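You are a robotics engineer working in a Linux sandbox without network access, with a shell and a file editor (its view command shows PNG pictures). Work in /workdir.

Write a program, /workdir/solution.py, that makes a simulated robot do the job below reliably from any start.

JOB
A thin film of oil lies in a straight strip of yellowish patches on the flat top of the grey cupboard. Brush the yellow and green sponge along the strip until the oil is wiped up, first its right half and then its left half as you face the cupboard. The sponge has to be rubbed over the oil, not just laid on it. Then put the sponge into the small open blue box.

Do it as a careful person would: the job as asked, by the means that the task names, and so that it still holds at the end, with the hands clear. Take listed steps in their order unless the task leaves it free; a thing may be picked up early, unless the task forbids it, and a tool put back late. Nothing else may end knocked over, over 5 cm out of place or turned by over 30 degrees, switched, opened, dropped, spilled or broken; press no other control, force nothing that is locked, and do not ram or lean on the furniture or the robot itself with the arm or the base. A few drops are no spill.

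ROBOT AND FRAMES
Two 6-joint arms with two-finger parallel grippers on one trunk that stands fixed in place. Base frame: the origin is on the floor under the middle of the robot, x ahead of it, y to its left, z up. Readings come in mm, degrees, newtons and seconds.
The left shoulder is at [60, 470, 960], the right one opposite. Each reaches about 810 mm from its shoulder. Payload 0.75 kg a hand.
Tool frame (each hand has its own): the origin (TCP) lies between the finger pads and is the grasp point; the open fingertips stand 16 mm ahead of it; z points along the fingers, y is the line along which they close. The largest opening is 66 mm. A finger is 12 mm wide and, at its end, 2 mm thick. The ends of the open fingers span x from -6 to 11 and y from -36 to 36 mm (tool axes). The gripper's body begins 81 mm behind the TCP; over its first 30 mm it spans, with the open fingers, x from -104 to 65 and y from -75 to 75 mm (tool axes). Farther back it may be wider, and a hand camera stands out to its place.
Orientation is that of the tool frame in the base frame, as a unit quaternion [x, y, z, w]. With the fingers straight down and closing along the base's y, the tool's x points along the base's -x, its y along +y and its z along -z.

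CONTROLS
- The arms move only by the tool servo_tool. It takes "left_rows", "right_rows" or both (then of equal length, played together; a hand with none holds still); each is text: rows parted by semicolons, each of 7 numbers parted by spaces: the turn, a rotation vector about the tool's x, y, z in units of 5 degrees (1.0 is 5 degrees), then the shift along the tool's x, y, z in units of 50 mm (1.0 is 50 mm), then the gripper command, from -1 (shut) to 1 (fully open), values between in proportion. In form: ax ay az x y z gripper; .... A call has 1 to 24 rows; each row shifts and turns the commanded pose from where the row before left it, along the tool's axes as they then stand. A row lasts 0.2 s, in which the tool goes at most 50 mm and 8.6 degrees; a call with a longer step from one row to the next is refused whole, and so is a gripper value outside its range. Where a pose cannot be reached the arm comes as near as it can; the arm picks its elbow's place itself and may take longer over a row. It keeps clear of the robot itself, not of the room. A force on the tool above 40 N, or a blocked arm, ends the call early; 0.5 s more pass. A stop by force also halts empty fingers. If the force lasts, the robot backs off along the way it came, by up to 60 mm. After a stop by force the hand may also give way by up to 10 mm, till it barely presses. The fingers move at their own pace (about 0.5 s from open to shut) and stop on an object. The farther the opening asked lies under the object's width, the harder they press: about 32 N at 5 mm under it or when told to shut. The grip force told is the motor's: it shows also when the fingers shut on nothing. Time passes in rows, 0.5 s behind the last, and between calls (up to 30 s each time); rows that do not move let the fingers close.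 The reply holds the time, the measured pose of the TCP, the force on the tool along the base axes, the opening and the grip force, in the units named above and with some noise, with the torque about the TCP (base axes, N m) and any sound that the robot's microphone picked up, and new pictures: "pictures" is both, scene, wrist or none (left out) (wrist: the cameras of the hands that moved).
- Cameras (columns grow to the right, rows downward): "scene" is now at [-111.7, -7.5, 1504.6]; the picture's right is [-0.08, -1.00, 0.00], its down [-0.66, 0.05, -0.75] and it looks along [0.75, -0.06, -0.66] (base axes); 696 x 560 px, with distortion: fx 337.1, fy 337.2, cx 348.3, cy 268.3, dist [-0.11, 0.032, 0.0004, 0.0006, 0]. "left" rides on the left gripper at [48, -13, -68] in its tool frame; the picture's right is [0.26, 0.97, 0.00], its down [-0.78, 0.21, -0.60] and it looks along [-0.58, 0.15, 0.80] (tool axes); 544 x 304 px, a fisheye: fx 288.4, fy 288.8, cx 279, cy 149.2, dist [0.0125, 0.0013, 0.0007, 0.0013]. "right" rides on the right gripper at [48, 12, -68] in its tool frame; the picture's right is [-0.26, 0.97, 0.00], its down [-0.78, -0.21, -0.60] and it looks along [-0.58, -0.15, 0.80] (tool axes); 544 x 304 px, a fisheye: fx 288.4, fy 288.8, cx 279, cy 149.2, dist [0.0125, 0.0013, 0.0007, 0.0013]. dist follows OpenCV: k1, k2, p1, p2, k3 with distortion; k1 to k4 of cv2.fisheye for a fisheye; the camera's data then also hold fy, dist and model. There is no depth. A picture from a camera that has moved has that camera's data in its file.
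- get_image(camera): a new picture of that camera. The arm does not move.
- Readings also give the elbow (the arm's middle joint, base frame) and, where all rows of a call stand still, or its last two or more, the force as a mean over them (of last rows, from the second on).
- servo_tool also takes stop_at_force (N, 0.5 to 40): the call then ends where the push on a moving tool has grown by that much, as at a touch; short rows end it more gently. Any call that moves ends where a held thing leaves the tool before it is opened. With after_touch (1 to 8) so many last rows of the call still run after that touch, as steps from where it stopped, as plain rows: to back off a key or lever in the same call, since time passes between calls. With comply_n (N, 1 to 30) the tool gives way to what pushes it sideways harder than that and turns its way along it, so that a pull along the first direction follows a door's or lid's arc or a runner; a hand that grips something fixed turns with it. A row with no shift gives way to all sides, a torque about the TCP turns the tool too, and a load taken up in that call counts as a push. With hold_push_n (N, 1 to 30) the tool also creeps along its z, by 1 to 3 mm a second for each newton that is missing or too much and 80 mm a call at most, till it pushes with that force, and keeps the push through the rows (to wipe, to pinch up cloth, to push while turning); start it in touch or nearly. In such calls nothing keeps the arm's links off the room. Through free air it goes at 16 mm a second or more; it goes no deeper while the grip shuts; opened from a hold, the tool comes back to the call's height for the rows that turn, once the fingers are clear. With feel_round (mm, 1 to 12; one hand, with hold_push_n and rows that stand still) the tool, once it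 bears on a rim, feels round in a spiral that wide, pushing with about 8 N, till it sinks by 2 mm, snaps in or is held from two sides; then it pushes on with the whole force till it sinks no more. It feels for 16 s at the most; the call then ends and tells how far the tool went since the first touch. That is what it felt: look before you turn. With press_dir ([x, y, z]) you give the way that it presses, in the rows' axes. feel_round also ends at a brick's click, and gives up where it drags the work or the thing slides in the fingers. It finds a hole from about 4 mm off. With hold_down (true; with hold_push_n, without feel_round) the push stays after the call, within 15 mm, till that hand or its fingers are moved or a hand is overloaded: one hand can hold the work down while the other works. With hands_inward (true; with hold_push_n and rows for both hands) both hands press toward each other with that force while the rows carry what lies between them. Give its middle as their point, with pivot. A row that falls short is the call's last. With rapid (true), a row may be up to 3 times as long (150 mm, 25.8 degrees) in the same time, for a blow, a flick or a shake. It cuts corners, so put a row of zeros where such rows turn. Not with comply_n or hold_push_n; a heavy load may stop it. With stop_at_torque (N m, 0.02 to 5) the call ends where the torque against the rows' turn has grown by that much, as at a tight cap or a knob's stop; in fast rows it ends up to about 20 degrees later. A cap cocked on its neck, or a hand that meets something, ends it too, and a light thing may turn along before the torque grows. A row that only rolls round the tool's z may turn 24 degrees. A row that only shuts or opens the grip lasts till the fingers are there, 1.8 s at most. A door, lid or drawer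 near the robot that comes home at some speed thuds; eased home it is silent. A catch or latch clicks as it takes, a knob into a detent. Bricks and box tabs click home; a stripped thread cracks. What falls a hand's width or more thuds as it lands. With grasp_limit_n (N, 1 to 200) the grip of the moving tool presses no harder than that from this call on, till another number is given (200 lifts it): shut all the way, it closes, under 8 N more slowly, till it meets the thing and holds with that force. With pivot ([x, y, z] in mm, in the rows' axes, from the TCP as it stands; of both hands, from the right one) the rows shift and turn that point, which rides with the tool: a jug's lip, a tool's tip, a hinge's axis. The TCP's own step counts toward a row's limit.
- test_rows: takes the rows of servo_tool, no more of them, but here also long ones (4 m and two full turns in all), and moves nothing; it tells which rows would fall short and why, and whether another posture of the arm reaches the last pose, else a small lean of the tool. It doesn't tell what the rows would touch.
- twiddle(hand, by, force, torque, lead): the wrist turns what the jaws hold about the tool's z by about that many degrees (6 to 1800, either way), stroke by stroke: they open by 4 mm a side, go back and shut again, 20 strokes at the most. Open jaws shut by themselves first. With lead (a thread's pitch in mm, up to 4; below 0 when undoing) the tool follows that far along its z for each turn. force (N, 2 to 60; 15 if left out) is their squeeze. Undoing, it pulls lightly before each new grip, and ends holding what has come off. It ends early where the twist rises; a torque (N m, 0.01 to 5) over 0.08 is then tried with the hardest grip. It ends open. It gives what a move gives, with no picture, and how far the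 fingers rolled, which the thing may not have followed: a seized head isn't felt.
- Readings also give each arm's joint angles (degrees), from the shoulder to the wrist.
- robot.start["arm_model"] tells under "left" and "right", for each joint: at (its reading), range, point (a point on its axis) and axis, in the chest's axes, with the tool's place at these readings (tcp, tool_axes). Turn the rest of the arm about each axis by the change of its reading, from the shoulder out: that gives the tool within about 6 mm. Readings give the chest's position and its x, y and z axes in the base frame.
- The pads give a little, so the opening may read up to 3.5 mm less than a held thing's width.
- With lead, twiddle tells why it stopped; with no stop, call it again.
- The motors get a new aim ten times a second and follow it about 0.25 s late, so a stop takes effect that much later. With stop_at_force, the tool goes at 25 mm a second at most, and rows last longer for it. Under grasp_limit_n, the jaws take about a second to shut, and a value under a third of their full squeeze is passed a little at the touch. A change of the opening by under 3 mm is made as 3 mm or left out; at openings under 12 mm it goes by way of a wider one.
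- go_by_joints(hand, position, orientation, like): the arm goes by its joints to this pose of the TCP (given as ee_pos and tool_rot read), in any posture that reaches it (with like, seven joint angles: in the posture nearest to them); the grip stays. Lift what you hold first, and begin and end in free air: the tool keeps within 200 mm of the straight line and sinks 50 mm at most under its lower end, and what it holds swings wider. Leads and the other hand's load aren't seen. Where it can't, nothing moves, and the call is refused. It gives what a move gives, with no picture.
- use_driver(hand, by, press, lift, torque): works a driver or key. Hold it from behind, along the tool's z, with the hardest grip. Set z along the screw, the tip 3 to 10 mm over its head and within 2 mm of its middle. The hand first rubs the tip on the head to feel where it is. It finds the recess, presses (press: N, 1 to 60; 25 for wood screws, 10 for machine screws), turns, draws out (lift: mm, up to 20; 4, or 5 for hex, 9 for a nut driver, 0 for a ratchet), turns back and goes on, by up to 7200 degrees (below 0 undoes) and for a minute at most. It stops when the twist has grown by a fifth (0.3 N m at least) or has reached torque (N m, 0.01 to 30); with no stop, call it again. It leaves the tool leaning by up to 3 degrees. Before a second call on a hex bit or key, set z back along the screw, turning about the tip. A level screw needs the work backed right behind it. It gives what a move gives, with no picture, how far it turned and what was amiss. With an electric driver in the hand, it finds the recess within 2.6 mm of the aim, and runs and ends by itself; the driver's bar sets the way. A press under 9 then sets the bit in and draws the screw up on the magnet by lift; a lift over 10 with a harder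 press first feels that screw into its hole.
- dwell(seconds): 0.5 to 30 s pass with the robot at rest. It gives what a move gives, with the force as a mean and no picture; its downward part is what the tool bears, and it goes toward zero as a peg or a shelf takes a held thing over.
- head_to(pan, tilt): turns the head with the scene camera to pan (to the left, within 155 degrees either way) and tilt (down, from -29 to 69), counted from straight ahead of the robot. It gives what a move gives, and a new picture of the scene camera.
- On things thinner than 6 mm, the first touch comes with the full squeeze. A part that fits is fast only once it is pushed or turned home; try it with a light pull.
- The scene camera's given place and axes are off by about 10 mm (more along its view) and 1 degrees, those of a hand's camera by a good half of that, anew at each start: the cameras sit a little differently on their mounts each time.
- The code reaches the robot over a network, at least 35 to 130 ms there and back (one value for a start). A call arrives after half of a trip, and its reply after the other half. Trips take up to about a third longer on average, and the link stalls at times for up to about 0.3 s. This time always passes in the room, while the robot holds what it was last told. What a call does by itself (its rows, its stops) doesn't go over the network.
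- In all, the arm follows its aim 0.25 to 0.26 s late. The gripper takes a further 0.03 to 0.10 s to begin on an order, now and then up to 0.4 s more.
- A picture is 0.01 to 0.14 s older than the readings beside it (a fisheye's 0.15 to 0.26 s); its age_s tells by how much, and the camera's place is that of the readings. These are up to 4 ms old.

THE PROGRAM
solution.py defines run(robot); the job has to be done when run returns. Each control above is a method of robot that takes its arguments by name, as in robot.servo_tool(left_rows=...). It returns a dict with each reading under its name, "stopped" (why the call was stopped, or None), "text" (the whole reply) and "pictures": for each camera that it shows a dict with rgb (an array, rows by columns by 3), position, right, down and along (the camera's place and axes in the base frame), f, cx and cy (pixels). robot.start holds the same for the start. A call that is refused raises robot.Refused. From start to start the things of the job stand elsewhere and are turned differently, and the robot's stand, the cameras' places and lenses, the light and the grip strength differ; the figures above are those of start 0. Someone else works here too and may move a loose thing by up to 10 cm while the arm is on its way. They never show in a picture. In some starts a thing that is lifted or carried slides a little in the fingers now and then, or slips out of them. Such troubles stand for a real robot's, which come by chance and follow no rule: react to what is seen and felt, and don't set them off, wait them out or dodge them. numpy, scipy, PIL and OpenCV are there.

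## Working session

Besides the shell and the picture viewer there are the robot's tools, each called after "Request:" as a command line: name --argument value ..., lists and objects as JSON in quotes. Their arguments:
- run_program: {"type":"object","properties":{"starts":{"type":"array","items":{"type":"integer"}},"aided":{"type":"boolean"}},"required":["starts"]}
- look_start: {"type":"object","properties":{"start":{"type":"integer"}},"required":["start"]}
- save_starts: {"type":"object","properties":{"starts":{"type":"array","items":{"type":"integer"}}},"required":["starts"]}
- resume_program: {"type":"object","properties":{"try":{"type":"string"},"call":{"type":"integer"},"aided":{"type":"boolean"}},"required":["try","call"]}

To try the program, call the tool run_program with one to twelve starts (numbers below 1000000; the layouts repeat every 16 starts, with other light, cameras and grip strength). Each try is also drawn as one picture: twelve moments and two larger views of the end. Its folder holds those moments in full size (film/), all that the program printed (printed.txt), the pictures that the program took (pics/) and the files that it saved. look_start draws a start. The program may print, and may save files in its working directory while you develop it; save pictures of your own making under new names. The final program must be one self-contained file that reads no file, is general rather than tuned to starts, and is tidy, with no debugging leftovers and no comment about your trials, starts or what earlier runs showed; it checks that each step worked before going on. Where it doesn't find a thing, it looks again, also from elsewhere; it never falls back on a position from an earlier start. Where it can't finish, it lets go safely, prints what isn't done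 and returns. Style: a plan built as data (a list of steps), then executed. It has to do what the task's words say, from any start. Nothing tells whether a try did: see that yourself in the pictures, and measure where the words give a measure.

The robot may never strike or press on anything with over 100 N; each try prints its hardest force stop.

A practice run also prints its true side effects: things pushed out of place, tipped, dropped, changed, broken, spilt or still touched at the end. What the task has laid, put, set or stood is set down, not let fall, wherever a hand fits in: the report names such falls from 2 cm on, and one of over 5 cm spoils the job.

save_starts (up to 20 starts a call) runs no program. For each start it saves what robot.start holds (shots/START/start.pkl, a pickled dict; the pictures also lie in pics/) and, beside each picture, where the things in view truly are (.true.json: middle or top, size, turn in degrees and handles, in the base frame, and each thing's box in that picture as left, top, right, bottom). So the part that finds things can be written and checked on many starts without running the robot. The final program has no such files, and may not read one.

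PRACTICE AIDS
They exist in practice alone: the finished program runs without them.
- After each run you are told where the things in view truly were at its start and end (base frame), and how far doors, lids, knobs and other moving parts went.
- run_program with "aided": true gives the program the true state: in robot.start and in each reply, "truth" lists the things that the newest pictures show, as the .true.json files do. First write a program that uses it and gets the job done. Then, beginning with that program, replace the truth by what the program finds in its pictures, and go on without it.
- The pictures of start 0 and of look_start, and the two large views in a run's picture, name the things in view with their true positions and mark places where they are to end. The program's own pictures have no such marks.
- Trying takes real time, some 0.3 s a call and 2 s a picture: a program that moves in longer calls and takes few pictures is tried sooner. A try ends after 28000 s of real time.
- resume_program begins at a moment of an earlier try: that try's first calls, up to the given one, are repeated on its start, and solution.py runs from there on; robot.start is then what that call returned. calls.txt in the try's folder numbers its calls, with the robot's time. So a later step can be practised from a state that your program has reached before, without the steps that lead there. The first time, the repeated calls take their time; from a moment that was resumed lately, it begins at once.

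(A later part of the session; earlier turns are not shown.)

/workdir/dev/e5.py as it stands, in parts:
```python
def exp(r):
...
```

```bash
cd /workdir; cat > dev/core1.py <<'E'
from collections import namedtuple

import cv2
import numpy as np
from scipy.ndimage import map_coordinates
from scipy.optimize import least_squares
from scipy.spatial.transform import Rotation

UP = np.array([0.0, 0.0, 1.0])
TIP = np.array([5.0, 0.0, 15.3])
FULL_OPENING = 66.0
FINGER_EDGES = [((14.95, 12.9, -10.0), (9.85, 2.0, 15.3), 20),
                ((9.8, 0.0, 15.3), (0.0, 0.0, 15.3), 12),
                ((0.0, 0.0, 15.3), (-13.9, 3.66, -25.0), 20)]


class Setback(Exception):
    pass


def turn(vector):
    return Rotation.from_rotvec(vector, degrees=True).as_matrix()


def rx(a):
    return turn([a, 0, 0])


def ry(a):
    return turn([0, a, 0])


def rz(a):
    return turn([0, 0, a])


def unit(v):
    return v / (np.linalg.norm(v, axis=-1, keepdims=True) + 1e-12)


class Pose:
    def __init__(self, p=(0, 0, 0), R=np.eye(3)):
        self.p, self.R = np.array(p, float), R

    def __matmul__(self, other):
        return Pose(self.p + self.R @ other.p, self.R @ other.R)

    def __call__(self, points):
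        return np.asarray(points, float) @ self.R.T + self.p

    def inverse(self):
        return Pose(-self.R.T @ self.p, self.R.T)

    def moved(self, shift):
        return Pose(self.p + shift, self.R)

    def gap(self, other):
        return (np.linalg.norm(other.p - self.p),
                np.degrees(Rotation.from_matrix(self.R.T @ other.R).magnitude()))

    def toward(self, other, share):
        swing = Rotation.from_matrix(self.R.T @ other.R).as_rotvec(degrees=True)
        return Pose(self.p + share * (other.p - self.p), self.R @ turn(share * swing))

    @property
    def heading(self):
        return np.degrees(np.arctan2(self.R[1, 0], self.R[0, 0]))

    @property
    def slant(self):
        return np.degrees(np.arccos(np.clip(self.R[2, 2], -1, 1)))


def block(size, radius, bevel):
    half = np.array(size) / 2
    a = np.radians(np.linspace(0, 90, 5))
    points = []
    for b in np.radians([0, 45, 90] if bevel else [0]):
        r = radius - bevel * (1 - np.cos(b))
        points.append(np.c_[half[0] - radius + r * np.cos(a), half[1] - radius + r * np.sin(a),
                            np.full(len(a), half[2] - bevel * (1 - np.sin(b)))])
    return np.vstack([np.vstack(points) * [x, y, z] for x in (-1, 1) for y in (-1, 1) for z in (-1, 1)])


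def sample(image, uv):
    return map_coordinates(image, [uv[..., 1], uv[..., 0]], order=1, mode="nearest")


class View:
    def __init__(self, picture, pose=None, pivot=None):
        self.fisheye = picture.get("model") == "fisheye"
        self.K = np.array([[picture["f"], 0, picture["cx"]],
                           [0, picture.get("fy", picture["f"]), picture["cy"]], [0, 0, 1.0]])
        self.dist = np.array(picture.get("dist", np.zeros(5)), float)
        axes = np.array([picture["right"], picture["down"], picture["along"]], float).T
        self.pose = pose or Pose(picture["position"], Rotation.from_matrix(axes).as_matrix())
        self.pivot = pivot
        rgb = cv2.GaussianBlur(np.asarray(picture["rgb"], np.float32), (0, 0), 0.9)
        some = rgb[::4, ::4].reshape(-1, 3)
        grey = some[(some.min(1) > 45) & (some.min(1) > 0.72 * some.max(1)) & (some.max(1) < 245)]
        if len(grey) > 100:
            rgb /= np.median(grey / grey.mean(1, keepdims=True), axis=0)
        self.rgb = rgb

    def lens(self, X):
        k = self.dist
        if self.fisheye:
            r = np.hypot(X[..., 0], X[..., 1]) + 1e-12
            t = np.arctan2(r, X[..., 2])
            scale = t * (1 + k[0] * t**2 + k[1] * t**4 + k[2] * t**6 + k[3] * t**8) / r
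            x, y = X[..., 0] * scale, X[..., 1] * scale
        else:
            depth = np.maximum(X[..., 2], 1.0)
            a, b = X[..., 0] / depth, X[..., 1] / depth
            r = a * a + b * b
            scale = 1 + k[0] * r + k[1] * r**2 + k[4] * r**3
            x = a * scale + 2 * k[2] * a * b + k[3] * (r + 2 * a * a)
            y = b * scale + k[2] * (r + 2 * b * b) + 2 * k[3] * a * b
        return np.stack([self.K[0, 0] * x + self.K[0, 2], self.K[1, 1] * y + self.K[1, 2]], -1)

    def project(self, points):
        return self.lens(self.pose.inverse()(points))

    def rays(self, uv):
        model = cv2.fisheye if self.fisheye else cv2
        xy = model.undistortPoints(np.array(uv, float).reshape(-1, 1, 2), self.K, self.dist)[:, 0]
        return unit(np.c_[xy, np.ones(len(xy))] @ self.pose.R.T)

    def on_level(self, uv, z):
        d = self.rays(uv)
        return self.pose.p + d * ((z - self.pose.p[2]) / np.minimum(d[:, 2:], -1e-3))

    def mask(self, colour):
        r, g, b = np.moveaxis(self.rgb, 2, 0)
        if colour == "blue":
            found = b - np.maximum(r, g) > 0.33 * (b + 12)
        else:
            found = (g - np.maximum(r, b) > 0.12 * (g + 12)) | ((g - b > 0.26 * (g + 12)) & (r < 1.3 * g))
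        found = cv2.morphologyEx(found.astype(np.uint8), cv2.MORPH_CLOSE, np.ones((3, 3)))
        return cv2.morphologyEx(found, cv2.MORPH_OPEN, np.ones((3, 3)))

    def outlines(self, colour):
        contours, _ = cv2.findContours(self.mask(colour), cv2.RETR_EXTERNAL, cv2.CHAIN_APPROX_NONE)
        limit = np.array(self.rgb.shape[1::-1]) - 4
        for contour in sorted(contours, key=cv2.contourArea, reverse=True)[:4]:
            uv = contour[:, 0].astype(float)
            across = unit(np.roll(uv, -3, 0) - np.roll(uv, 3, 0))[:, None, ::-1] * [-1, 1]
            probe = uv[:, None] + across * np.arange(-2, 2.6, 0.2)[:, None]
            contrast = sum((sample(c, probe + across) - sample(c, probe - across)) ** 2
                           for c in np.moveaxis(self.rgb, 2, 0))
            edge = probe[np.arange(len(uv)), contrast.argmax(1)][((uv > 3) & (uv < limit)).all(1)]
            if len(edge) >= 40:
                yield edge[::1 + len(edge) // 300]


Fit = namedtuple("Fit", "pose level match")


def fit_shape(view, edge, shape, guess, tilt_doubt=3.0, height_doubt=8.0):
    rays = view.rays(edge)
    ahead = unit(rays.mean(0))
    side = unit(np.cross(view.pose.R[:, 1], ahead))
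    axes = np.c_[side, np.cross(ahead, side), ahead]

    def flat(X):
        X = X @ axes
        return X[:, :2] / np.maximum(X[:, 2:], 0.05 * np.linalg.norm(X, axis=1, keepdims=True)) * view.K[0, 0]

    seen = flat(rays)

    def poses(x):
        level = Pose(guess.p + x[:3], rz(x[3]) @ guess.R)
        pivot = level.p if view.pivot is None else view.pivot
        error = turn([x[4], x[5], 0])
        return Pose(pivot - error @ pivot, error) @ level, level

    def outside(x):
        points = flat(poses(x)[0](shape) - view.pose.p)
        hull = points[cv2.convexHull(points.astype(np.float32), returnPoints=False)[:, 0]]
        normals = unit(np.roll(hull, -1, 0) - hull)[:, ::-1] * [1, -1]
        return (seen @ normals.T - (hull * normals).sum(1)).max(1)

    def cost(x, scale):
        d = outside(x)
        soft = np.sign(d) * scale * np.sqrt(np.log1p((d / scale) ** 2) * 100 / len(d))
        return np.r_[soft, x[2] / height_doubt * scale, x[4:] / tilt_doubt * scale]

    x = np.zeros(6)
    for scale in (4.0, 1.0):
        x = least_squares(cost, x, args=(scale,), max_nfev=30, ftol=1e-4, x_scale=5.0).x
    return Fit(*poses(x), np.mean(np.abs(outside(x)) < 1.5)), np.median(np.abs(outside(x)))


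def seat_camera(view, mount, opening):
    points, along = [], []
    for a, b, count in FINGER_EDGES:
        a, b = np.array(a), np.array(b)
        points.append(a + (b - a) * np.linspace(0.1, 0.9, count)[:, None] + [0, opening / 2, 0])
        along.append(np.tile(unit(b - a), (count, 1)))
    points = np.vstack(points + [p * [1, -1, 1] for p in points])
    along = np.vstack(along + [a * [-1, 1, -1] for a in along])

    def seated(x):
        return mount @ Pose(x[:3], turn(x[3:]))

    def drawn(x):
        to_camera = seated(x).inverse()
        uv = view.lens(to_camera(points))
        return uv, unit(view.lens(to_camera(points + 0.1 * along)) - uv)[:, ::-1] * [-1, 1]

    light = np.log(view.rgb.max(2) + 30)
    shifts = np.mgrid[-15:15.1:0.75, -15:15.1:0.75, -21:21.1:1.5].reshape(3, -1).T
    across = drawn(np.zeros(6))[1][::3]
    uv = view.lens(mount.inverse()(points[::3]) - shifts[:, None])
    score = np.tanh((sample(light, uv + 2.5 * across) - sample(light, uv - 2.5 * across)) / 0.2).mean(1)
    x = np.r_[shifts[score.argmax()], 0, 0, 0]
    for reach in (4, 3, 2):
        uv, across = drawn(x)
        step = across[:, None]
        probe = uv[:, None] + step * np.arange(-reach, reach, 0.1)[:, None]
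        contrast = sum((sample(c, probe + step) - sample(c, probe - step)) ** 2 for c in np.moveaxis(view.rgb, 2, 0))
        edge = probe[np.arange(len(uv)), contrast.argmax(1)]
        result = least_squares(lambda x: np.r_[((drawn(x)[0] - edge) * across).sum(1), x / [12, 12, 15, 1, 1, 1]],
                               x, loss="soft_l1", f_scale=0.5)
        x = result.x
    return seated(x), np.mean(np.abs(result.fun[:-6]) < 0.8)


class Arm:
    def __init__(self, robot, side, readings):
        self.robot, self.side, self.readings = robot, side, readings
        model = robot.start["arm_model"][side]
        points = np.array(model["point"], float)
        self.shoulder = points[1] + robot.start["chest position"]
        self.upper = np.linalg.norm(points[3] - points[1])
        self.fore = np.linalg.norm(points[5] - points[3])
        self.hand = np.linalg.norm(model["tcp"] - points[5])
        self.slack = np.array([0.12, 0.8, 0.3, 0.1, 0.2, 0.15])
        self.sense = np.zeros(6)
        self.opening = FULL_OPENING
        self.mount = self.pose.inverse() @ View(robot.start["pictures"][side]).pose
        self.given_mount, self.mount_match = self.mount, 0.0

    def read(self, name):
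        return np.array(self.readings[f"{self.side}_{name}"], float)

    @property
    def pose(self):
        return Pose(self.read("ee_pos"), Rotation.from_quat(self.read("tool_rot")).as_matrix())

    def forward(self, q):
        base = rz(q[0])
        fore = base @ ry(q[1] + q[2])
        R = fore @ rz(q[3]) @ ry(q[4]) @ rz(q[5])
        return Pose(self.shoulder + base @ ry(q[1])[:, 2] * self.upper + fore[:, 2] * self.fore + R[:, 2] * self.hand, R)

    def joints(self, pose):
        wrist = pose.p - pose.R[:, 2] * self.hand - self.shoulder
        a, b, d = self.upper, self.fore, np.linalg.norm(wrist)
        swing = np.degrees(np.arctan2(wrist[1], wrist[0]))
        bend, inner, rise = np.degrees(np.arccos(np.clip(
            [(d * d - a * a - b * b) / (2 * a * b), (d * d + a * a - b * b) / (2 * a * d), wrist[2] / d], -1, 1)))
        M = (rz(swing) @ ry(rise - inner + bend)).T @ pose.R
        hand = [np.arctan2(M[1, 2], M[0, 2]), np.arccos(np.clip(M[2, 2], -1, 1)), np.arctan2(M[2, 1], -M[2, 0])]
        return np.r_[swing, rise - inner, bend, np.degrees(hand)]

    def follow(self, path, rest=0, **options):
        q = self.joints(self.pose)
        aims = [self.forward(q + self.slack * self.sense)]
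        for goal in path:
            self.sense = np.clip(self.sense + (goal - q) / 0.06, -1, 1)
            q = goal
            aim, last = self.forward(q + self.slack * self.sense), aims[-1]
            distance, angle = last.gap(aim)
            count = int(max(distance / 48, angle / 8.4)) + 1
            aims += [last.toward(aim, (i + 1) / count) for i in range(count)]
        aims += aims[-1:] * rest
        rows = []
        for last, aim in zip(aims, aims[1:]):
            step = last.inverse() @ aim
            row = np.r_[Rotation.from_matrix(step.R).as_rotvec(degrees=True) / 5, step.p / 50,
                        2 * self.opening / FULL_OPENING - 1]
            rows.append(" ".join(f"{value:.5f}" for value in row))
        for i in range(0, len(rows), 24):
            reply = self.robot.servo_tool(**{f"{self.side}_rows": "; ".join(rows[i:i + 24])}, **options)
            self.readings.update(reply)
            if reply["stopped"]:
                self.sense = np.array([0, -0.5, 0, 0, 0, 0]) * -1
                return reply["stopped"]
        return None

    def line(self, start, goal, pace):
        distance, angle = start.gap(goal)
        count = int(max(distance / pace, angle / min(7, pace))) + 1
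        return [self.joints(start.toward(goal, (i + 1) / count)) for i in range(count)]

    def slide(self, goal, pace=20, rest=0, **options):
        return self.follow(self.line(self.pose, goal, pace), rest, **options)

    def swing(self, goal, rest=0):
        a, b = self.joints(self.pose), self.joints(goal)
        count = int(max(self.pose.gap(goal)[0] / 30, np.abs(b - a).max() / 7)) + 1
        return self.follow(np.linspace(a, b, count + 1)[1:], rest)

    def grip(self, opening, rest=4):
        self.opening = opening
        return self.follow([], rest)

    def view(self):
        picture = self.robot.get_image(camera=self.side)["pictures"][self.side]
        if self.mount_match < 0.95 and self.read("width") > 64:
            mount, match = seat_camera(View(picture), self.given_mount, float(self.read("width")))
            print('seat', self.side, mount.p, match)
            if match > self.mount_match:
                self.mount, self.mount_match = mount, match
        return View(picture, self.pose @ self.mount, self.pose.p)

    def gauge_friction(self):
        q = self.joints(self.pose)
        wiggle = np.array([2, -4, -2.5, 2.5, 3, 3])
        self.follow([q + wiggle], 1)
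        out = self.joints(self.pose)
        self.follow([q], 1)
        back = self.joints(self.pose)
        self.slack = np.clip(self.slack + (back - q) * np.sign(wiggle) / 2, 0, 2)
        print('slack', self.slack.round(2).tolist())
E
cat > dev/h1.py <<'E'

import pickle, time
np.set_printoptions(precision=1,suppress=True,linewidth=200)
class Log:
    def __init__(s,robot):
        s.r=robot; s.log=[('start',{},robot.start)]; s.start=robot.start; s.Refused=robot.Refused; s.truth=robot.start.get('truth')
    def __getattr__(s,n):
        def f(**k):
            o=getattr(s.r,n)(**k); s.log.append((n,k,o))
            if o.get('truth') and any(t['name']=='sponge' for t in o['truth']): s.truth=o['truth']
            if o.get('stopped'): print('   STOP',len(s.log)-1,o['stopped'][:110])
            return o
        return f
    def save(s): pickle.dump(s.log,open('log.pkl','wb'))
    def T(s):
        t=[t for t in s.truth or [] if t['name']=='sponge']
        return (len(s.log)-1,np.array(t[0]['centre'],int).tolist(),t[0]['top_z']) if t else None
def run(robot):
    r=Log(robot)
    try: exp(r)
    finally: r.save()
E
cat > dev/t5.py <<'E'
exec(open('dev/core1.py').read()); exec(open('dev/h1.py').read())
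class Fake:
    def __init__(s,st): s.start=st
for name,calls in (('002_start0',(12,20,34,35,36,38)),('003_start0',(4,6,10,18,26)),('005_start2',(2,4,8,17,21,29))):
    L=pickle.load(open(f'runs/{name}/log.pkl','rb')); rd=dict(L[0][2]); A=Arm(Fake(L[0][2]),'right',rd); V=[]
    for i,(n,k,o) in enumerate(L):
        rd.update(o)
        if i in calls:
            A.robot.get_image=lambda camera:o; V.append(A.view())
    g=Pose([417,-277,916],rz(122)) if name[-1]=='0' else Pose([396,-178,916],rz(103))
    for dims in (((96,66,32),8,3),((95,65,32),8,2),((94,64,32),7.4,1.5),((96,66,32),9,5)):
        F=[fit_shape(v,next(v.outlines('sponge')),block(*dims),g) for v in V]
        print(dims,'z',np.array([f.level.p[2] for f,e in F]),'err',[round(float(e),2) for f,e in F],[round(float(f.match),2) for f,e in F],np.array([f.pose.slant for f,e in F]))
E
time python3 dev/t5.py
```

```text
seat right [ 50.9   8.8 -69.6] 0.9903846153846154
((96, 66, 32), 8, 3) z [909.9 915.  916.8 916.4 916.5 913.9] err [0.22, 0.29, 0.33, 0.31, 0.25, 0.26] [1.0, 1.0, 0.89, 1.0, 0.99, 0.97] [1.2 1.5 2.7 3.5 2.5 3.4]
((95, 65, 32), 8, 2) z [912.2 915.7 917.6 917.3 917.8 914.8] err [0.22, 0.28, 0.33, 0.25, 0.23, 0.27] [1.0, 1.0, 0.91, 1.0, 0.99, 0.98] [0.5 1.  2.7 3.1 2.2 3.5]
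((94, 64, 32), 7.4, 1.5) z [914.8 916.7 918.7 918.6 919.5 916.1] err [0.2, 0.24, 0.31, 0.23, 0.22, 0.27] [1.0, 1.0, 0.92, 1.0, 0.99, 0.98] [0.6 0.8 2.5 3.  1.6 3.8]
((96, 66, 32), 9, 5) z [912.2 917.  918.7 918.6 918.6 916.1] err [0.25, 0.34, 0.35, 0.33, 0.28, 0.29] [1.0, 0.98, 0.94, 0.99, 0.99, 0.97] [1.3 1.4 2.7 3.7 2.6 3.3]
seat right [ 51.1   8.8 -69.5] 1.0
((96, 66, 32), 8, 3) z [913.8 914.6 915.4 916.2 916.6] err [0.27, 0.27, 0.28, 0.37, 0.38] [1.0, 1.0, 0.99, 0.89, 0.95] [1.6 1.1 1.3 1.2 1.4]
((95, 65, 32), 8, 2) z [915.  915.3 916.  916.7 916.9] err [0.22, 0.24, 0.27, 0.38, 0.37] [1.0, 1.0, 0.99, 0.89, 0.95] [0.9 0.7 1.2 1.1 1.4]
((94, 64, 32), 7.4, 1.5) z [916.6 916.5 916.9 917.6 917.6] err [0.2, 0.23, 0.3, 0.38, 0.4] [1.0, 1.0, 0.99, 0.88, 0.94] [0.6 0.7 1.1 1.1 1.3]
((96, 66, 32), 9, 5) z [916.1 916.6 917.5 918.2 918.4] err [0.29, 0.3, 0.3, 0.38, 0.38] [1.0, 1.0, 0.99, 0.89, 0.95] [1.8 0.8 1.4 1.3 1.6]
seat right [ 45.7  17.6 -69.8] 0.9519230769230769
((96, 66, 32), 8, 3) z [906.5 912.2 913.3 913.2 911.8 913.6] err [0.28, 0.47, 0.32, 0.29, 0.69, 0.49] [1.0, 1.0, 0.94, 1.0, 0.96, 0.91] [2.2 3.3 2.5 3.7 1.7 2.9]
((95, 65, 32), 8, 2) z [907.7 912.7 913.7 914.  912.4 914. ] err [0.27, 0.36, 0.31, 0.25, 0.49, 0.45] [1.0, 1.0, 0.94, 1.0, 1.0, 0.91] [2.1 3.  2.8 3.2 1.7 3.1]
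((94, 64, 32), 7.4, 1.5) z [909.3 913.5 914.4 915.1 913.3 914.6] err [0.25, 0.28, 0.32, 0.23, 0.34, 0.38] [1.0, 1.0, 0.95, 1.0, 1.0, 0.89] [2.4 2.9 3.2 2.8 1.9 3.1]
((96, 66, 32), 9, 5) z [908.8 914.2 915.3 915.5 913.7 915.3] err [0.3, 0.48, 0.36, 0.32, 0.83, 0.56] [1.0, 1.0, 0.93, 1.0, 0.87, 0.91] [2.4 3.4 2.6 3.9 1.3 3. ]
real	0m7.131s
user	0m4.716s
sys	0m2.616s
```

```bash
cd /workdir; cat > dev/g1.py <<'E'
SP=block((94,64,31),7.4,1.5)
def hold(x,y,z,tilt,roll=0):
    R=rx(-roll)@ry(180-tilt)@rz(180)
    return Pose(np.array([x,y,z+16])-R@TIP,R)
def look(A,g,tag=''):
    v=A.view(); f,e=fit_shape(v,next(v.outlines('sponge')),SP,Pose([g.p[0],g.p[1],916],rz(g.heading)))
    h=f.pose.inverse()@A.pose
    print('  ',tag,'z %.1f m %.2f slant %.1f'%(f.level.p[2],f.match,f.pose.slant),'tip',h(TIP)-[0,0,16],'yaw/roll',np.degrees(h.R[[0,2],1]),'w',A.read('width'),A.robot.T())
    if f.match<.6 or f.pose.slant>30: raise Setback
    return f.pose
def rollin(A,s,tilt,x,depth,sg=1,bias=0,roll=11):
    low=5*np.sin(np.radians(abs(tilt)))
    for y,z,ro,pace in ((5,32,roll,20),(5,14,roll,6),(5,0,roll,4),(-2,0,roll,2),(-3.5,-8,0,2.5)):
        A.slide(s@hold(x,sg*y+bias,z+low,tilt,sg*ro),pace,1); s=look(A,s,str((sg*y+bias,round(z+low))))
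    A.slide(s@hold(x,0,-depth,tilt),4,1)
    return look(A,s,'deep')
def full(A):
    for i in range(6):
        A.grip(66)
        if A.read('width')>=65.95: break
        print('    reopen',A.read('width')); A.grip(61,2)
E
cat > dev/e6.py <<'E'
def exp(r):
    rd=dict(r.start); A=Arm(r,'right',rd)
    s=Pose(r.T()[1],rz(101))
    for k,(tilt,x,depth,sg,bias,lift) in enumerate(((35,8,19,1,0,0),(20,4,19,-1,0,10),(20,4,14,-1,1.5,0),(10,-28,14,1,1.5,0),(10,-28,14,1,-1.5,10),(0,-28,19,-1,0,0),(35,8,19,-1,0,10),(35,8,14,1,0,0))):
        print('=====',tilt,x,depth,sg,bias,lift)
        A.swing(s@hold(0,0,70,max(tilt,25)),1)
        if k==0: A.gauge_friction(); A.gauge_friction()
        s=look(A,s)
        s=rollin(A,s,tilt,x,depth,sg,bias)
        A.grip(40); A.grip(40,1); f0=A.read('grasp_force')
        p=A.pose; A.slide(p.moved([0,0,25]),8); print('   force',f0,A.read('grasp_force')); A.slide(p.moved([0,0,lift]),8)
        full(A); s=look(A,s,'open')
        for i in range(2):
            A.slide(A.pose.moved([0,0,12]),4,1); s=look(A,s,'up')
        for i in range(3):
            if r.T()[2]<934: break
            A.grip(58); full(A); s=look(A,s,'again')
E
cat dev/core1.py dev/h1.py dev/g1.py dev/e6.py > solution.py
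```

```text
(no output)
```

Request:
run_program --starts '[2]' --aided true

```text
start 2: the program ran to its end; ended at 193 s after 204 calls; force stops 0; side effects: sponge was laid on the spill, not wiped over it; picture: runs/007_start2/film.png
truly, at the start (base frame, mm): sponge middle [396.0, -178.0, 916.0]; sample box middle [406.0, 317.0, 940.0], turned -85.0 degrees
truly, at the end (base frame, mm): sponge middle [408.0, -144.0, 916.0]; sample box middle [406.0, 317.0, 940.0], turned -85.0 degrees
3] w 66.1 (156, [409, -158, 916], 932.0)
===== 35 8 19 -1 0 10
    z 913.8 m 1.00 slant 2.8 tip [ 2.3 -0.3 79.1] yaw/roll [ 0.4 -0.1] w 66.1 (158, [409, -158, 916], 932.0)
   (-5, 35) z 913.6 m 0.95 slant 2.8 tip [ 9.7 -7.6 36.8] yaw/roll [ -0.2 -11.5] w 66.1 (160, [409, -158, 916], 932.0)
   (-5, 17) z 913.9 m 0.95 slant 2.7 tip [ 6.8 -7.3 18.9] yaw/roll [ -0.1 -10.7] w 66.1 (162, [409, -158, 916], 932.0)
   (-5, 3) z 914.0 m 0.93 slant 2.6 tip [ 6.  -5.2  2.6] yaw/roll [ -0.5 -10.6] w 66.1 (164, [409, -158, 916], 932.0)
   (2, 3) z 913.1 m 0.94 slant 1.8 tip [ 8.7  0.5 -2.1] yaw/roll [-0.7 -9.1] w 66.1 (166, [407, -159, 916], 932.0)
   (3.5, -5) z 914.3 m 0.93 slant 3.1 tip [ 8.   0.7 -6. ] yaw/roll [-1.1 -2.8] w 66.1 (168, [405, -160, 916], 932.0)
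   deep z 914.8 m 0.89 slant 3.0 tip [  5.2   0.5 -19.7] yaw/roll [0.6 0.5] w 66.1 (170, [404, -160, 916], 932.0)
   STOP 173 stopped in row 4 (right hand): the held thing left the tool; the commanded pose is now the measured one
   force 7.8 5.8
   open z 914.9 m 0.92 slant 3.4 tip [ 3.7  0.9 -7.4] yaw/roll [0.9 0.6] w 66.1 (176, [404, -155, 916], 932.0)
   up z 914.8 m 0.97 slant 3.1 tip [ 1.7  0.6 -2.8] yaw/roll [2.9 0.4] w 66.1 (178, [403, -156, 916], 932.0)
   up z 914.2 m 0.98 slant 2.7 tip [1.5 2.3 9.6] yaw/roll [3.2 0.6] w 66.1 (180, [403, -156, 916], 932.0)
===== 35 8 14 1 0 0
    z 913.6 m 1.00 slant 2.8 tip [ 0.2  1.6 69.3] yaw/roll [0.  0.4] w 66.1 (182, [403, -156, 916], 932.0)
   (5, 35) z 913.8 m 1.00 slant 3.0 tip [ 8.3  3.8 40.5] yaw/roll [-0.5 10.5] w 66.1 (184, [403, -156, 916], 932.0)
   (5, 17) z 914.2 m 1.00 slant 2.8 tip [ 7.2  2.9 21.4] yaw/roll [-0.2 11.7] w 66.1 (186, [403, -156, 916], 932.0)
   (5, 3) z 914.2 m 0.96 slant 3.1 tip [7.9 4.8 2.5] yaw/roll [-0.1 10.3] w 66.1 (188, [403, -156, 916], 932.0)
   (-2, 3) z 915.0 m 0.94 slant 3.5 tip [ 2.9  0.8 -2.1] yaw/roll [ 0.3 11. ] w 66.1 (190, [403, -156, 916], 932.0)
   (-3.5, -5) z 914.7 m 0.94 slant 2.9 tip [ 7.2 -0.5 -5.4] yaw/roll [3.9 0.6] w 66.1 (192, [406, -153, 916], 932.0)
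   deep z 914.3 m 0.86 slant 3.1 tip [ 10.1  -0.4 -10.6] yaw/roll [ 2.8 -1. ] w 66.1 (194, [407, -152, 916], 932.0)
   force 4.5 4.4
   open z 913.9 m 0.99 slant 2.7 tip [6.7 0.1 1.4] yaw/roll [ 2.7 -0.2] w 66.1 (200, [408, -144, 916], 932.0)
   up z 914.5 m 0.99 slant 3.0 tip [3.8 0.7 3.8] yaw/roll [ 3.1 -1. ] w 66.1 (202, [408, -144, 916], 932.0)
   up z 914.0 m 1.00 slant 2.7 tip [ 4.4  0.4 15.8] yaw/roll [ 3.3 -0.9] w 66.1 (204, [408, -144, 916], 932.0)
```

```bash
cd /workdir; head -c 9000 runs/007_start2/printed.txt | head -n -22
```

```text
===== 35 8 19 1 0 0
slack [0.22, 0.93, 0.31, 0.27, 0.0, 0.33]
slack [0.15, 0.73, 0.02, 0.52, 0.0, 0.0]
seat right [ 47.1  11.1 -70.3] 0.6634615384615384
    z 913.2 m 1.00 slant 5.0 tip [-4.  -2.9 65.9] yaw/roll [-3.7 -4.4] w 66.1 (6, [396, -178, 916], 932.0)
seat right [ 45.6  18.1 -69.6] 1.0
   (5, 35) z 914.1 m 1.00 slant 2.7 tip [10.   3.2 34.1] yaw/roll [ 0.8 13.8] w 66.1 (8, [396, -178, 916], 932.0)
   (5, 17) z 914.1 m 1.00 slant 2.8 tip [ 5.   2.3 19.6] yaw/roll [ 0.3 11.9] w 66.1 (10, [396, -178, 916], 932.0)
   (5, 3) z 914.5 m 0.98 slant 3.0 tip [8.2 4.8 5.1] yaw/roll [-0.5 10.1] w 66.1 (12, [396, -178, 916], 932.0)
   (-2, 3) z 914.8 m 0.94 slant 3.3 tip [ 6.2  2.1 -3.2] yaw/roll [ 0.4 10. ] w 66.1 (14, [396, -178, 916], 932.0)
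   (-3.5, -5) z 915.4 m 0.96 slant 2.7 tip [ 6.2 -0.8 -6. ] yaw/roll [2.2 2.8] w 66.1 (16, [399, -177, 917], 933.0)
   deep z 914.4 m 0.91 slant 2.7 tip [  9.1  -0.2 -12.4] yaw/roll [ 2.4 -1.2] w 66.1 (18, [400, -175, 916], 932.0)
   force 5.2 4.9
    reopen 65.5
    reopen 65.8
   open z 914.4 m 0.96 slant 2.9 tip [ 7.4  0.3 -3.4] yaw/roll [ 3.6 -1.3] w 66.1 (28, [402, -170, 916], 932.0)
   up z 914.7 m 1.00 slant 2.7 tip [4.5 0.5 1.5] yaw/roll [ 4.5 -1.2] w 66.1 (30, [401, -170, 916], 932.0)
   up z 914.1 m 1.00 slant 2.6 tip [ 4.7  1.1 13.5] yaw/roll [ 4.6 -1.1] w 66.1 (32, [401, -170, 916], 932.0)
===== 20 4 19 -1 0 10
    z 914.7 m 1.00 slant 3.0 tip [ 2.4  3.8 71.7] yaw/roll [0.6 0.6] w 66.1 (34, [401, -170, 916], 932.0)
   (-5, 34) z 915.1 m 0.96 slant 2.8 tip [ 4.3 -6.7 36.1] yaw/roll [ -0.1 -11.7] w 66.1 (36, [401, -170, 916], 932.0)
   (-5, 16) z 915.0 m 0.96 slant 2.5 tip [ 6.8 -5.9 18.8] yaw/roll [ -0.3 -11. ] w 66.1 (38, [401, -170, 916], 932.0)
   (-5, 2) z 914.9 m 0.94 slant 2.7 tip [ 4.7 -4.3  3. ] yaw/roll [ -0.4 -10.9] w 66.1 (40, [401, -170, 916], 932.0)
   (2, 2) z 914.3 m 0.96 slant 2.0 tip [ 1.1  0.  -3.8] yaw/roll [ 0.5 -9.4] w 66.1 (42, [401, -170, 916], 932.0)
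   (3.5, -6) z 916.1 m 0.92 slant 3.7 tip [ 2.1  0.5 -7.5] yaw/roll [-2.3 -2.8] w 66.1 (44, [398, -170, 917], 933.0)
   deep z 915.6 m 0.91 slant 2.9 tip [  2.5   0.5 -19.4] yaw/roll [-0.3  1.3] w 66.1 (46, [398, -169, 916], 932.0)
   force 6.1 5.3
   open z 915.3 m 0.99 slant 3.2 tip [ 0.2 -0.   0.1] yaw/roll [-0.3  1.3] w 66.1 (52, [398, -164, 916], 932.0)
   up z 915.4 m 1.00 slant 3.1 tip [-2.7  1.   2.3] yaw/roll [0.  1.2] w 66.1 (54, [398, -164, 916], 932.0)
   up z 915.5 m 1.00 slant 3.1 tip [-1.6 -0.1 15.1] yaw/roll [0.1 1.2] w 66.1 (56, [398, -164, 916], 932.0)
===== 20 4 14 -1 1.5 0
    z 914.8 m 1.00 slant 2.9 tip [ 3.6  0.1 71.8] yaw/roll [-0.1 -0.2] w 66.1 (58, [398, -164, 916], 932.0)
   (-3.5, 34) z 915.1 m 0.95 slant 3.1 tip [-2.3 -7.5 37. ] yaw/roll [  0.2 -10.8] w 66.1 (60, [398, -164, 916], 932.0)
   (-3.5, 16) z 914.2 m 0.80 slant 2.0 tip [ 9.9 -2.1 21.1] yaw/roll [-0.1 -9.6] w 66.1 (62, [398, -164, 916], 932.0)
   (-3.5, 2) z 914.8 m 0.96 slant 2.4 tip [ 3.4 -3.5  1.2] yaw/roll [ -0.3 -12.1] w 66.1 (64, [398, -164, 916], 932.0)
   (3.5, 2) z 913.8 m 0.92 slant 1.7 tip [ 2.   0.3 -4.2] yaw/roll [ 1.  -9.4] w 66.1 (66, [394, -164, 916], 932.0)
   (5.0, -6) z 916.3 m 0.92 slant 5.2 tip [ 1.8  0.8 -8.1] yaw/roll [-0.7 -4.8] w 66.1 (68, [391, -164, 917], 934.0)
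   deep z 915.8 m 0.89 slant 2.9 tip [  2.8   0.6 -13.8] yaw/roll [-0.4  3.4] w 66.1 (70, [391, -163, 916], 932.0)
   force 4.8 4.5
    reopen 65.8
    reopen 65.8
   open z 915.7 m 0.95 slant 3.1 tip [ 2.   0.6 -4.8] yaw/roll [-1.3  3.8] w 66.1 (80, [390, -157, 916], 932.0)
   up z 921.5 m 0.89 slant 9.2 tip [-1.3  0.  -2.4] yaw/roll [-0.9  1.3] w 66.1 (82, [391, -158, 921], 941.0)
   up z 915.3 m 0.90 slant 2.6 tip [ 3.7  6.9 14. ] yaw/roll [-5.4  3.8] w 66.1 (84, [397, -161, 916], 932.0)
===== 10 -28 14 1 1.5 0
    z 914.1 m 1.00 slant 2.9 tip [ 3.9  2.4 78.3] yaw/roll [-0.8  0.1] w 66.1 (86, [397, -161, 916], 932.0)
   (6.5, 33) z 916.4 m 1.00 slant 2.5 tip [-30.8   4.4  29.6] yaw/roll [ 1. 12.] w 66.1 (88, [397, -161, 916], 932.0)
   (6.5, 15) z 916.5 m 1.00 slant 2.5 tip [-25.9   5.6  18.9] yaw/roll [-0.3 11. ] w 66.1 (90, [397, -161, 916], 932.0)
   (6.5, 1) z 916.9 m 0.97 slant 2.3 tip [-30.9   4.5   2.2] yaw/roll [-0.4 11.7] w 66.1 (92, [397, -161, 916], 932.0)
   (-0.5, 1) z 917.0 m 0.97 slant 3.3 tip [-29.4   1.8  -3.6] yaw/roll [-0.2 10.1] w 66.1 (94, [397, -161, 916], 932.0)
   (-2.0, -7) z 918.6 m 0.94 slant 4.8 tip [-27.6   0.4  -7.4] yaw/roll [-2.5 -3.2] w 66.1 (96, [399, -159, 918], 935.0)
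   deep z 916.9 m 0.94 slant 3.3 tip [-29.1  -0.1 -14.8] yaw/roll [-1.   1.7] w 66.1 (98, [401, -159, 916], 932.0)
   force 4.3 3.4
   open z 917.1 m 0.99 slant 3.7 tip [-28.8   0.3  -5. ] yaw/roll [-0.5  3.3] w 66.1 (104, [403, -159, 916], 932.0)
   up z 917.1 m 1.00 slant 3.0 tip [-29.   1.  -1.] yaw/roll [0.6 2.8] w 66.1 (106, [403, -159, 916], 932.0)
   up z 916.6 m 1.00 slant 2.8 tip [-29.1   1.5  10.7] yaw/roll [0.6 2.6] w 66.1 (108, [403, -159, 916], 932.0)
===== 10 -28 14 1 -1.5 10
    z 914.7 m 1.00 slant 3.0 tip [ 2.6 -0.4 71.9] yaw/roll [-0.5 -0. ] w 66.1 (110, [403, -159, 916], 932.0)
   (3.5, 33) z 916.8 m 1.00 slant 2.7 tip [-30.4   1.   36.9] yaw/roll [ 0.9 12.1] w 66.1 (112, [403, -159, 916], 932.0)
   (3.5, 15) z 916.3 m 1.00 slant 3.1 tip [-28.2   4.7  17.9] yaw/roll [-1.  10.9] w 66.1 (114, [403, -159, 916], 932.0)
   (3.5, 1) z 917.0 m 1.00 slant 3.3 tip [-30.5   3.2   2.4] yaw/roll [ 0.6 11.8] w 66.1 (116, [403, -159, 916], 932.0)
   (-3.5, 1) z 916.9 m 0.98 slant 3.6 tip [-27.4   0.1  -3.7] yaw/roll [-1.1  9. ] w 66.1 (118, [404, -159, 916], 932.0)
   (-5.0, -7) z 917.2 m 0.95 slant 3.3 tip [-27.9  -0.4  -6.9] yaw/roll [-3.6  0.2] w 66.1 (120, [407, -157, 916], 932.0)
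   deep z 916.8 m 0.93 slant 3.1 tip [-27.7  -0.  -13.2] yaw/roll [-0.4 -0.2] w 66.1 (122, [407, -158, 916], 932.0)
   force 4.4 3.9
   open z 916.3 m 1.00 slant 3.2 tip [-26.3  -0.4   1.1] yaw/roll [-0.3 -0.6] w 66.1 (128, [408, -155, 916], 932.0)
   up z 916.3 m 1.00 slant 3.2 tip [-28.2   0.4   9.8] yaw/roll [ 0.  -0.8] w 66.1 (130, [408, -155, 916], 932.0)
   up z 916.7 m 1.00 slant 3.3 tip [-30.   -0.   20.9] yaw/roll [ 0.3 -0.8] w 66.1 (132, [408, -155, 916], 932.0)
===== 0 -28 19 -1 0 0
    z 914.5 m 1.00 slant 2.6 tip [ 5.9  3.4 72.4] yaw/roll [-0.3  0.6] w 66.1 (134, [408, -155, 916], 932.0)
   (-5, 32) z 915.2 m 0.96 slant 2.2 tip [-29.4  -4.4  38.5] yaw/roll [ 1.8 -7.7] w 66.1 (136, [408, -155, 916], 932.0)
   (-5, 14) z 917.2 m 0.97 slant 2.4 tip [-27.   -6.9  14.1] yaw/roll [ -0.9 -14. ] w 66.1 (138, [408, -155, 916], 932.0)
   (-5, 0) z 916.5 m 0.86 slant 1.6 tip [-29.8  -5.9  -6.9] yaw/roll [ -0.6 -10.9] w 66.1 (140, [408, -155, 916], 932.0)
   (2, 0) z 916.3 m 0.96 slant 1.6 tip [-25.8   0.1   0.8] yaw/roll [  2.3 -10.7] w 66.1 (142, [406, -155, 916], 932.0)
   (3.5, -8) z 918.1 m 0.98 slant 3.8 tip [-31.5   0.9  -8. ] yaw/roll [ 1.7 -0.6] w 66.1 (144, [405, -156, 916], 932.0)
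```

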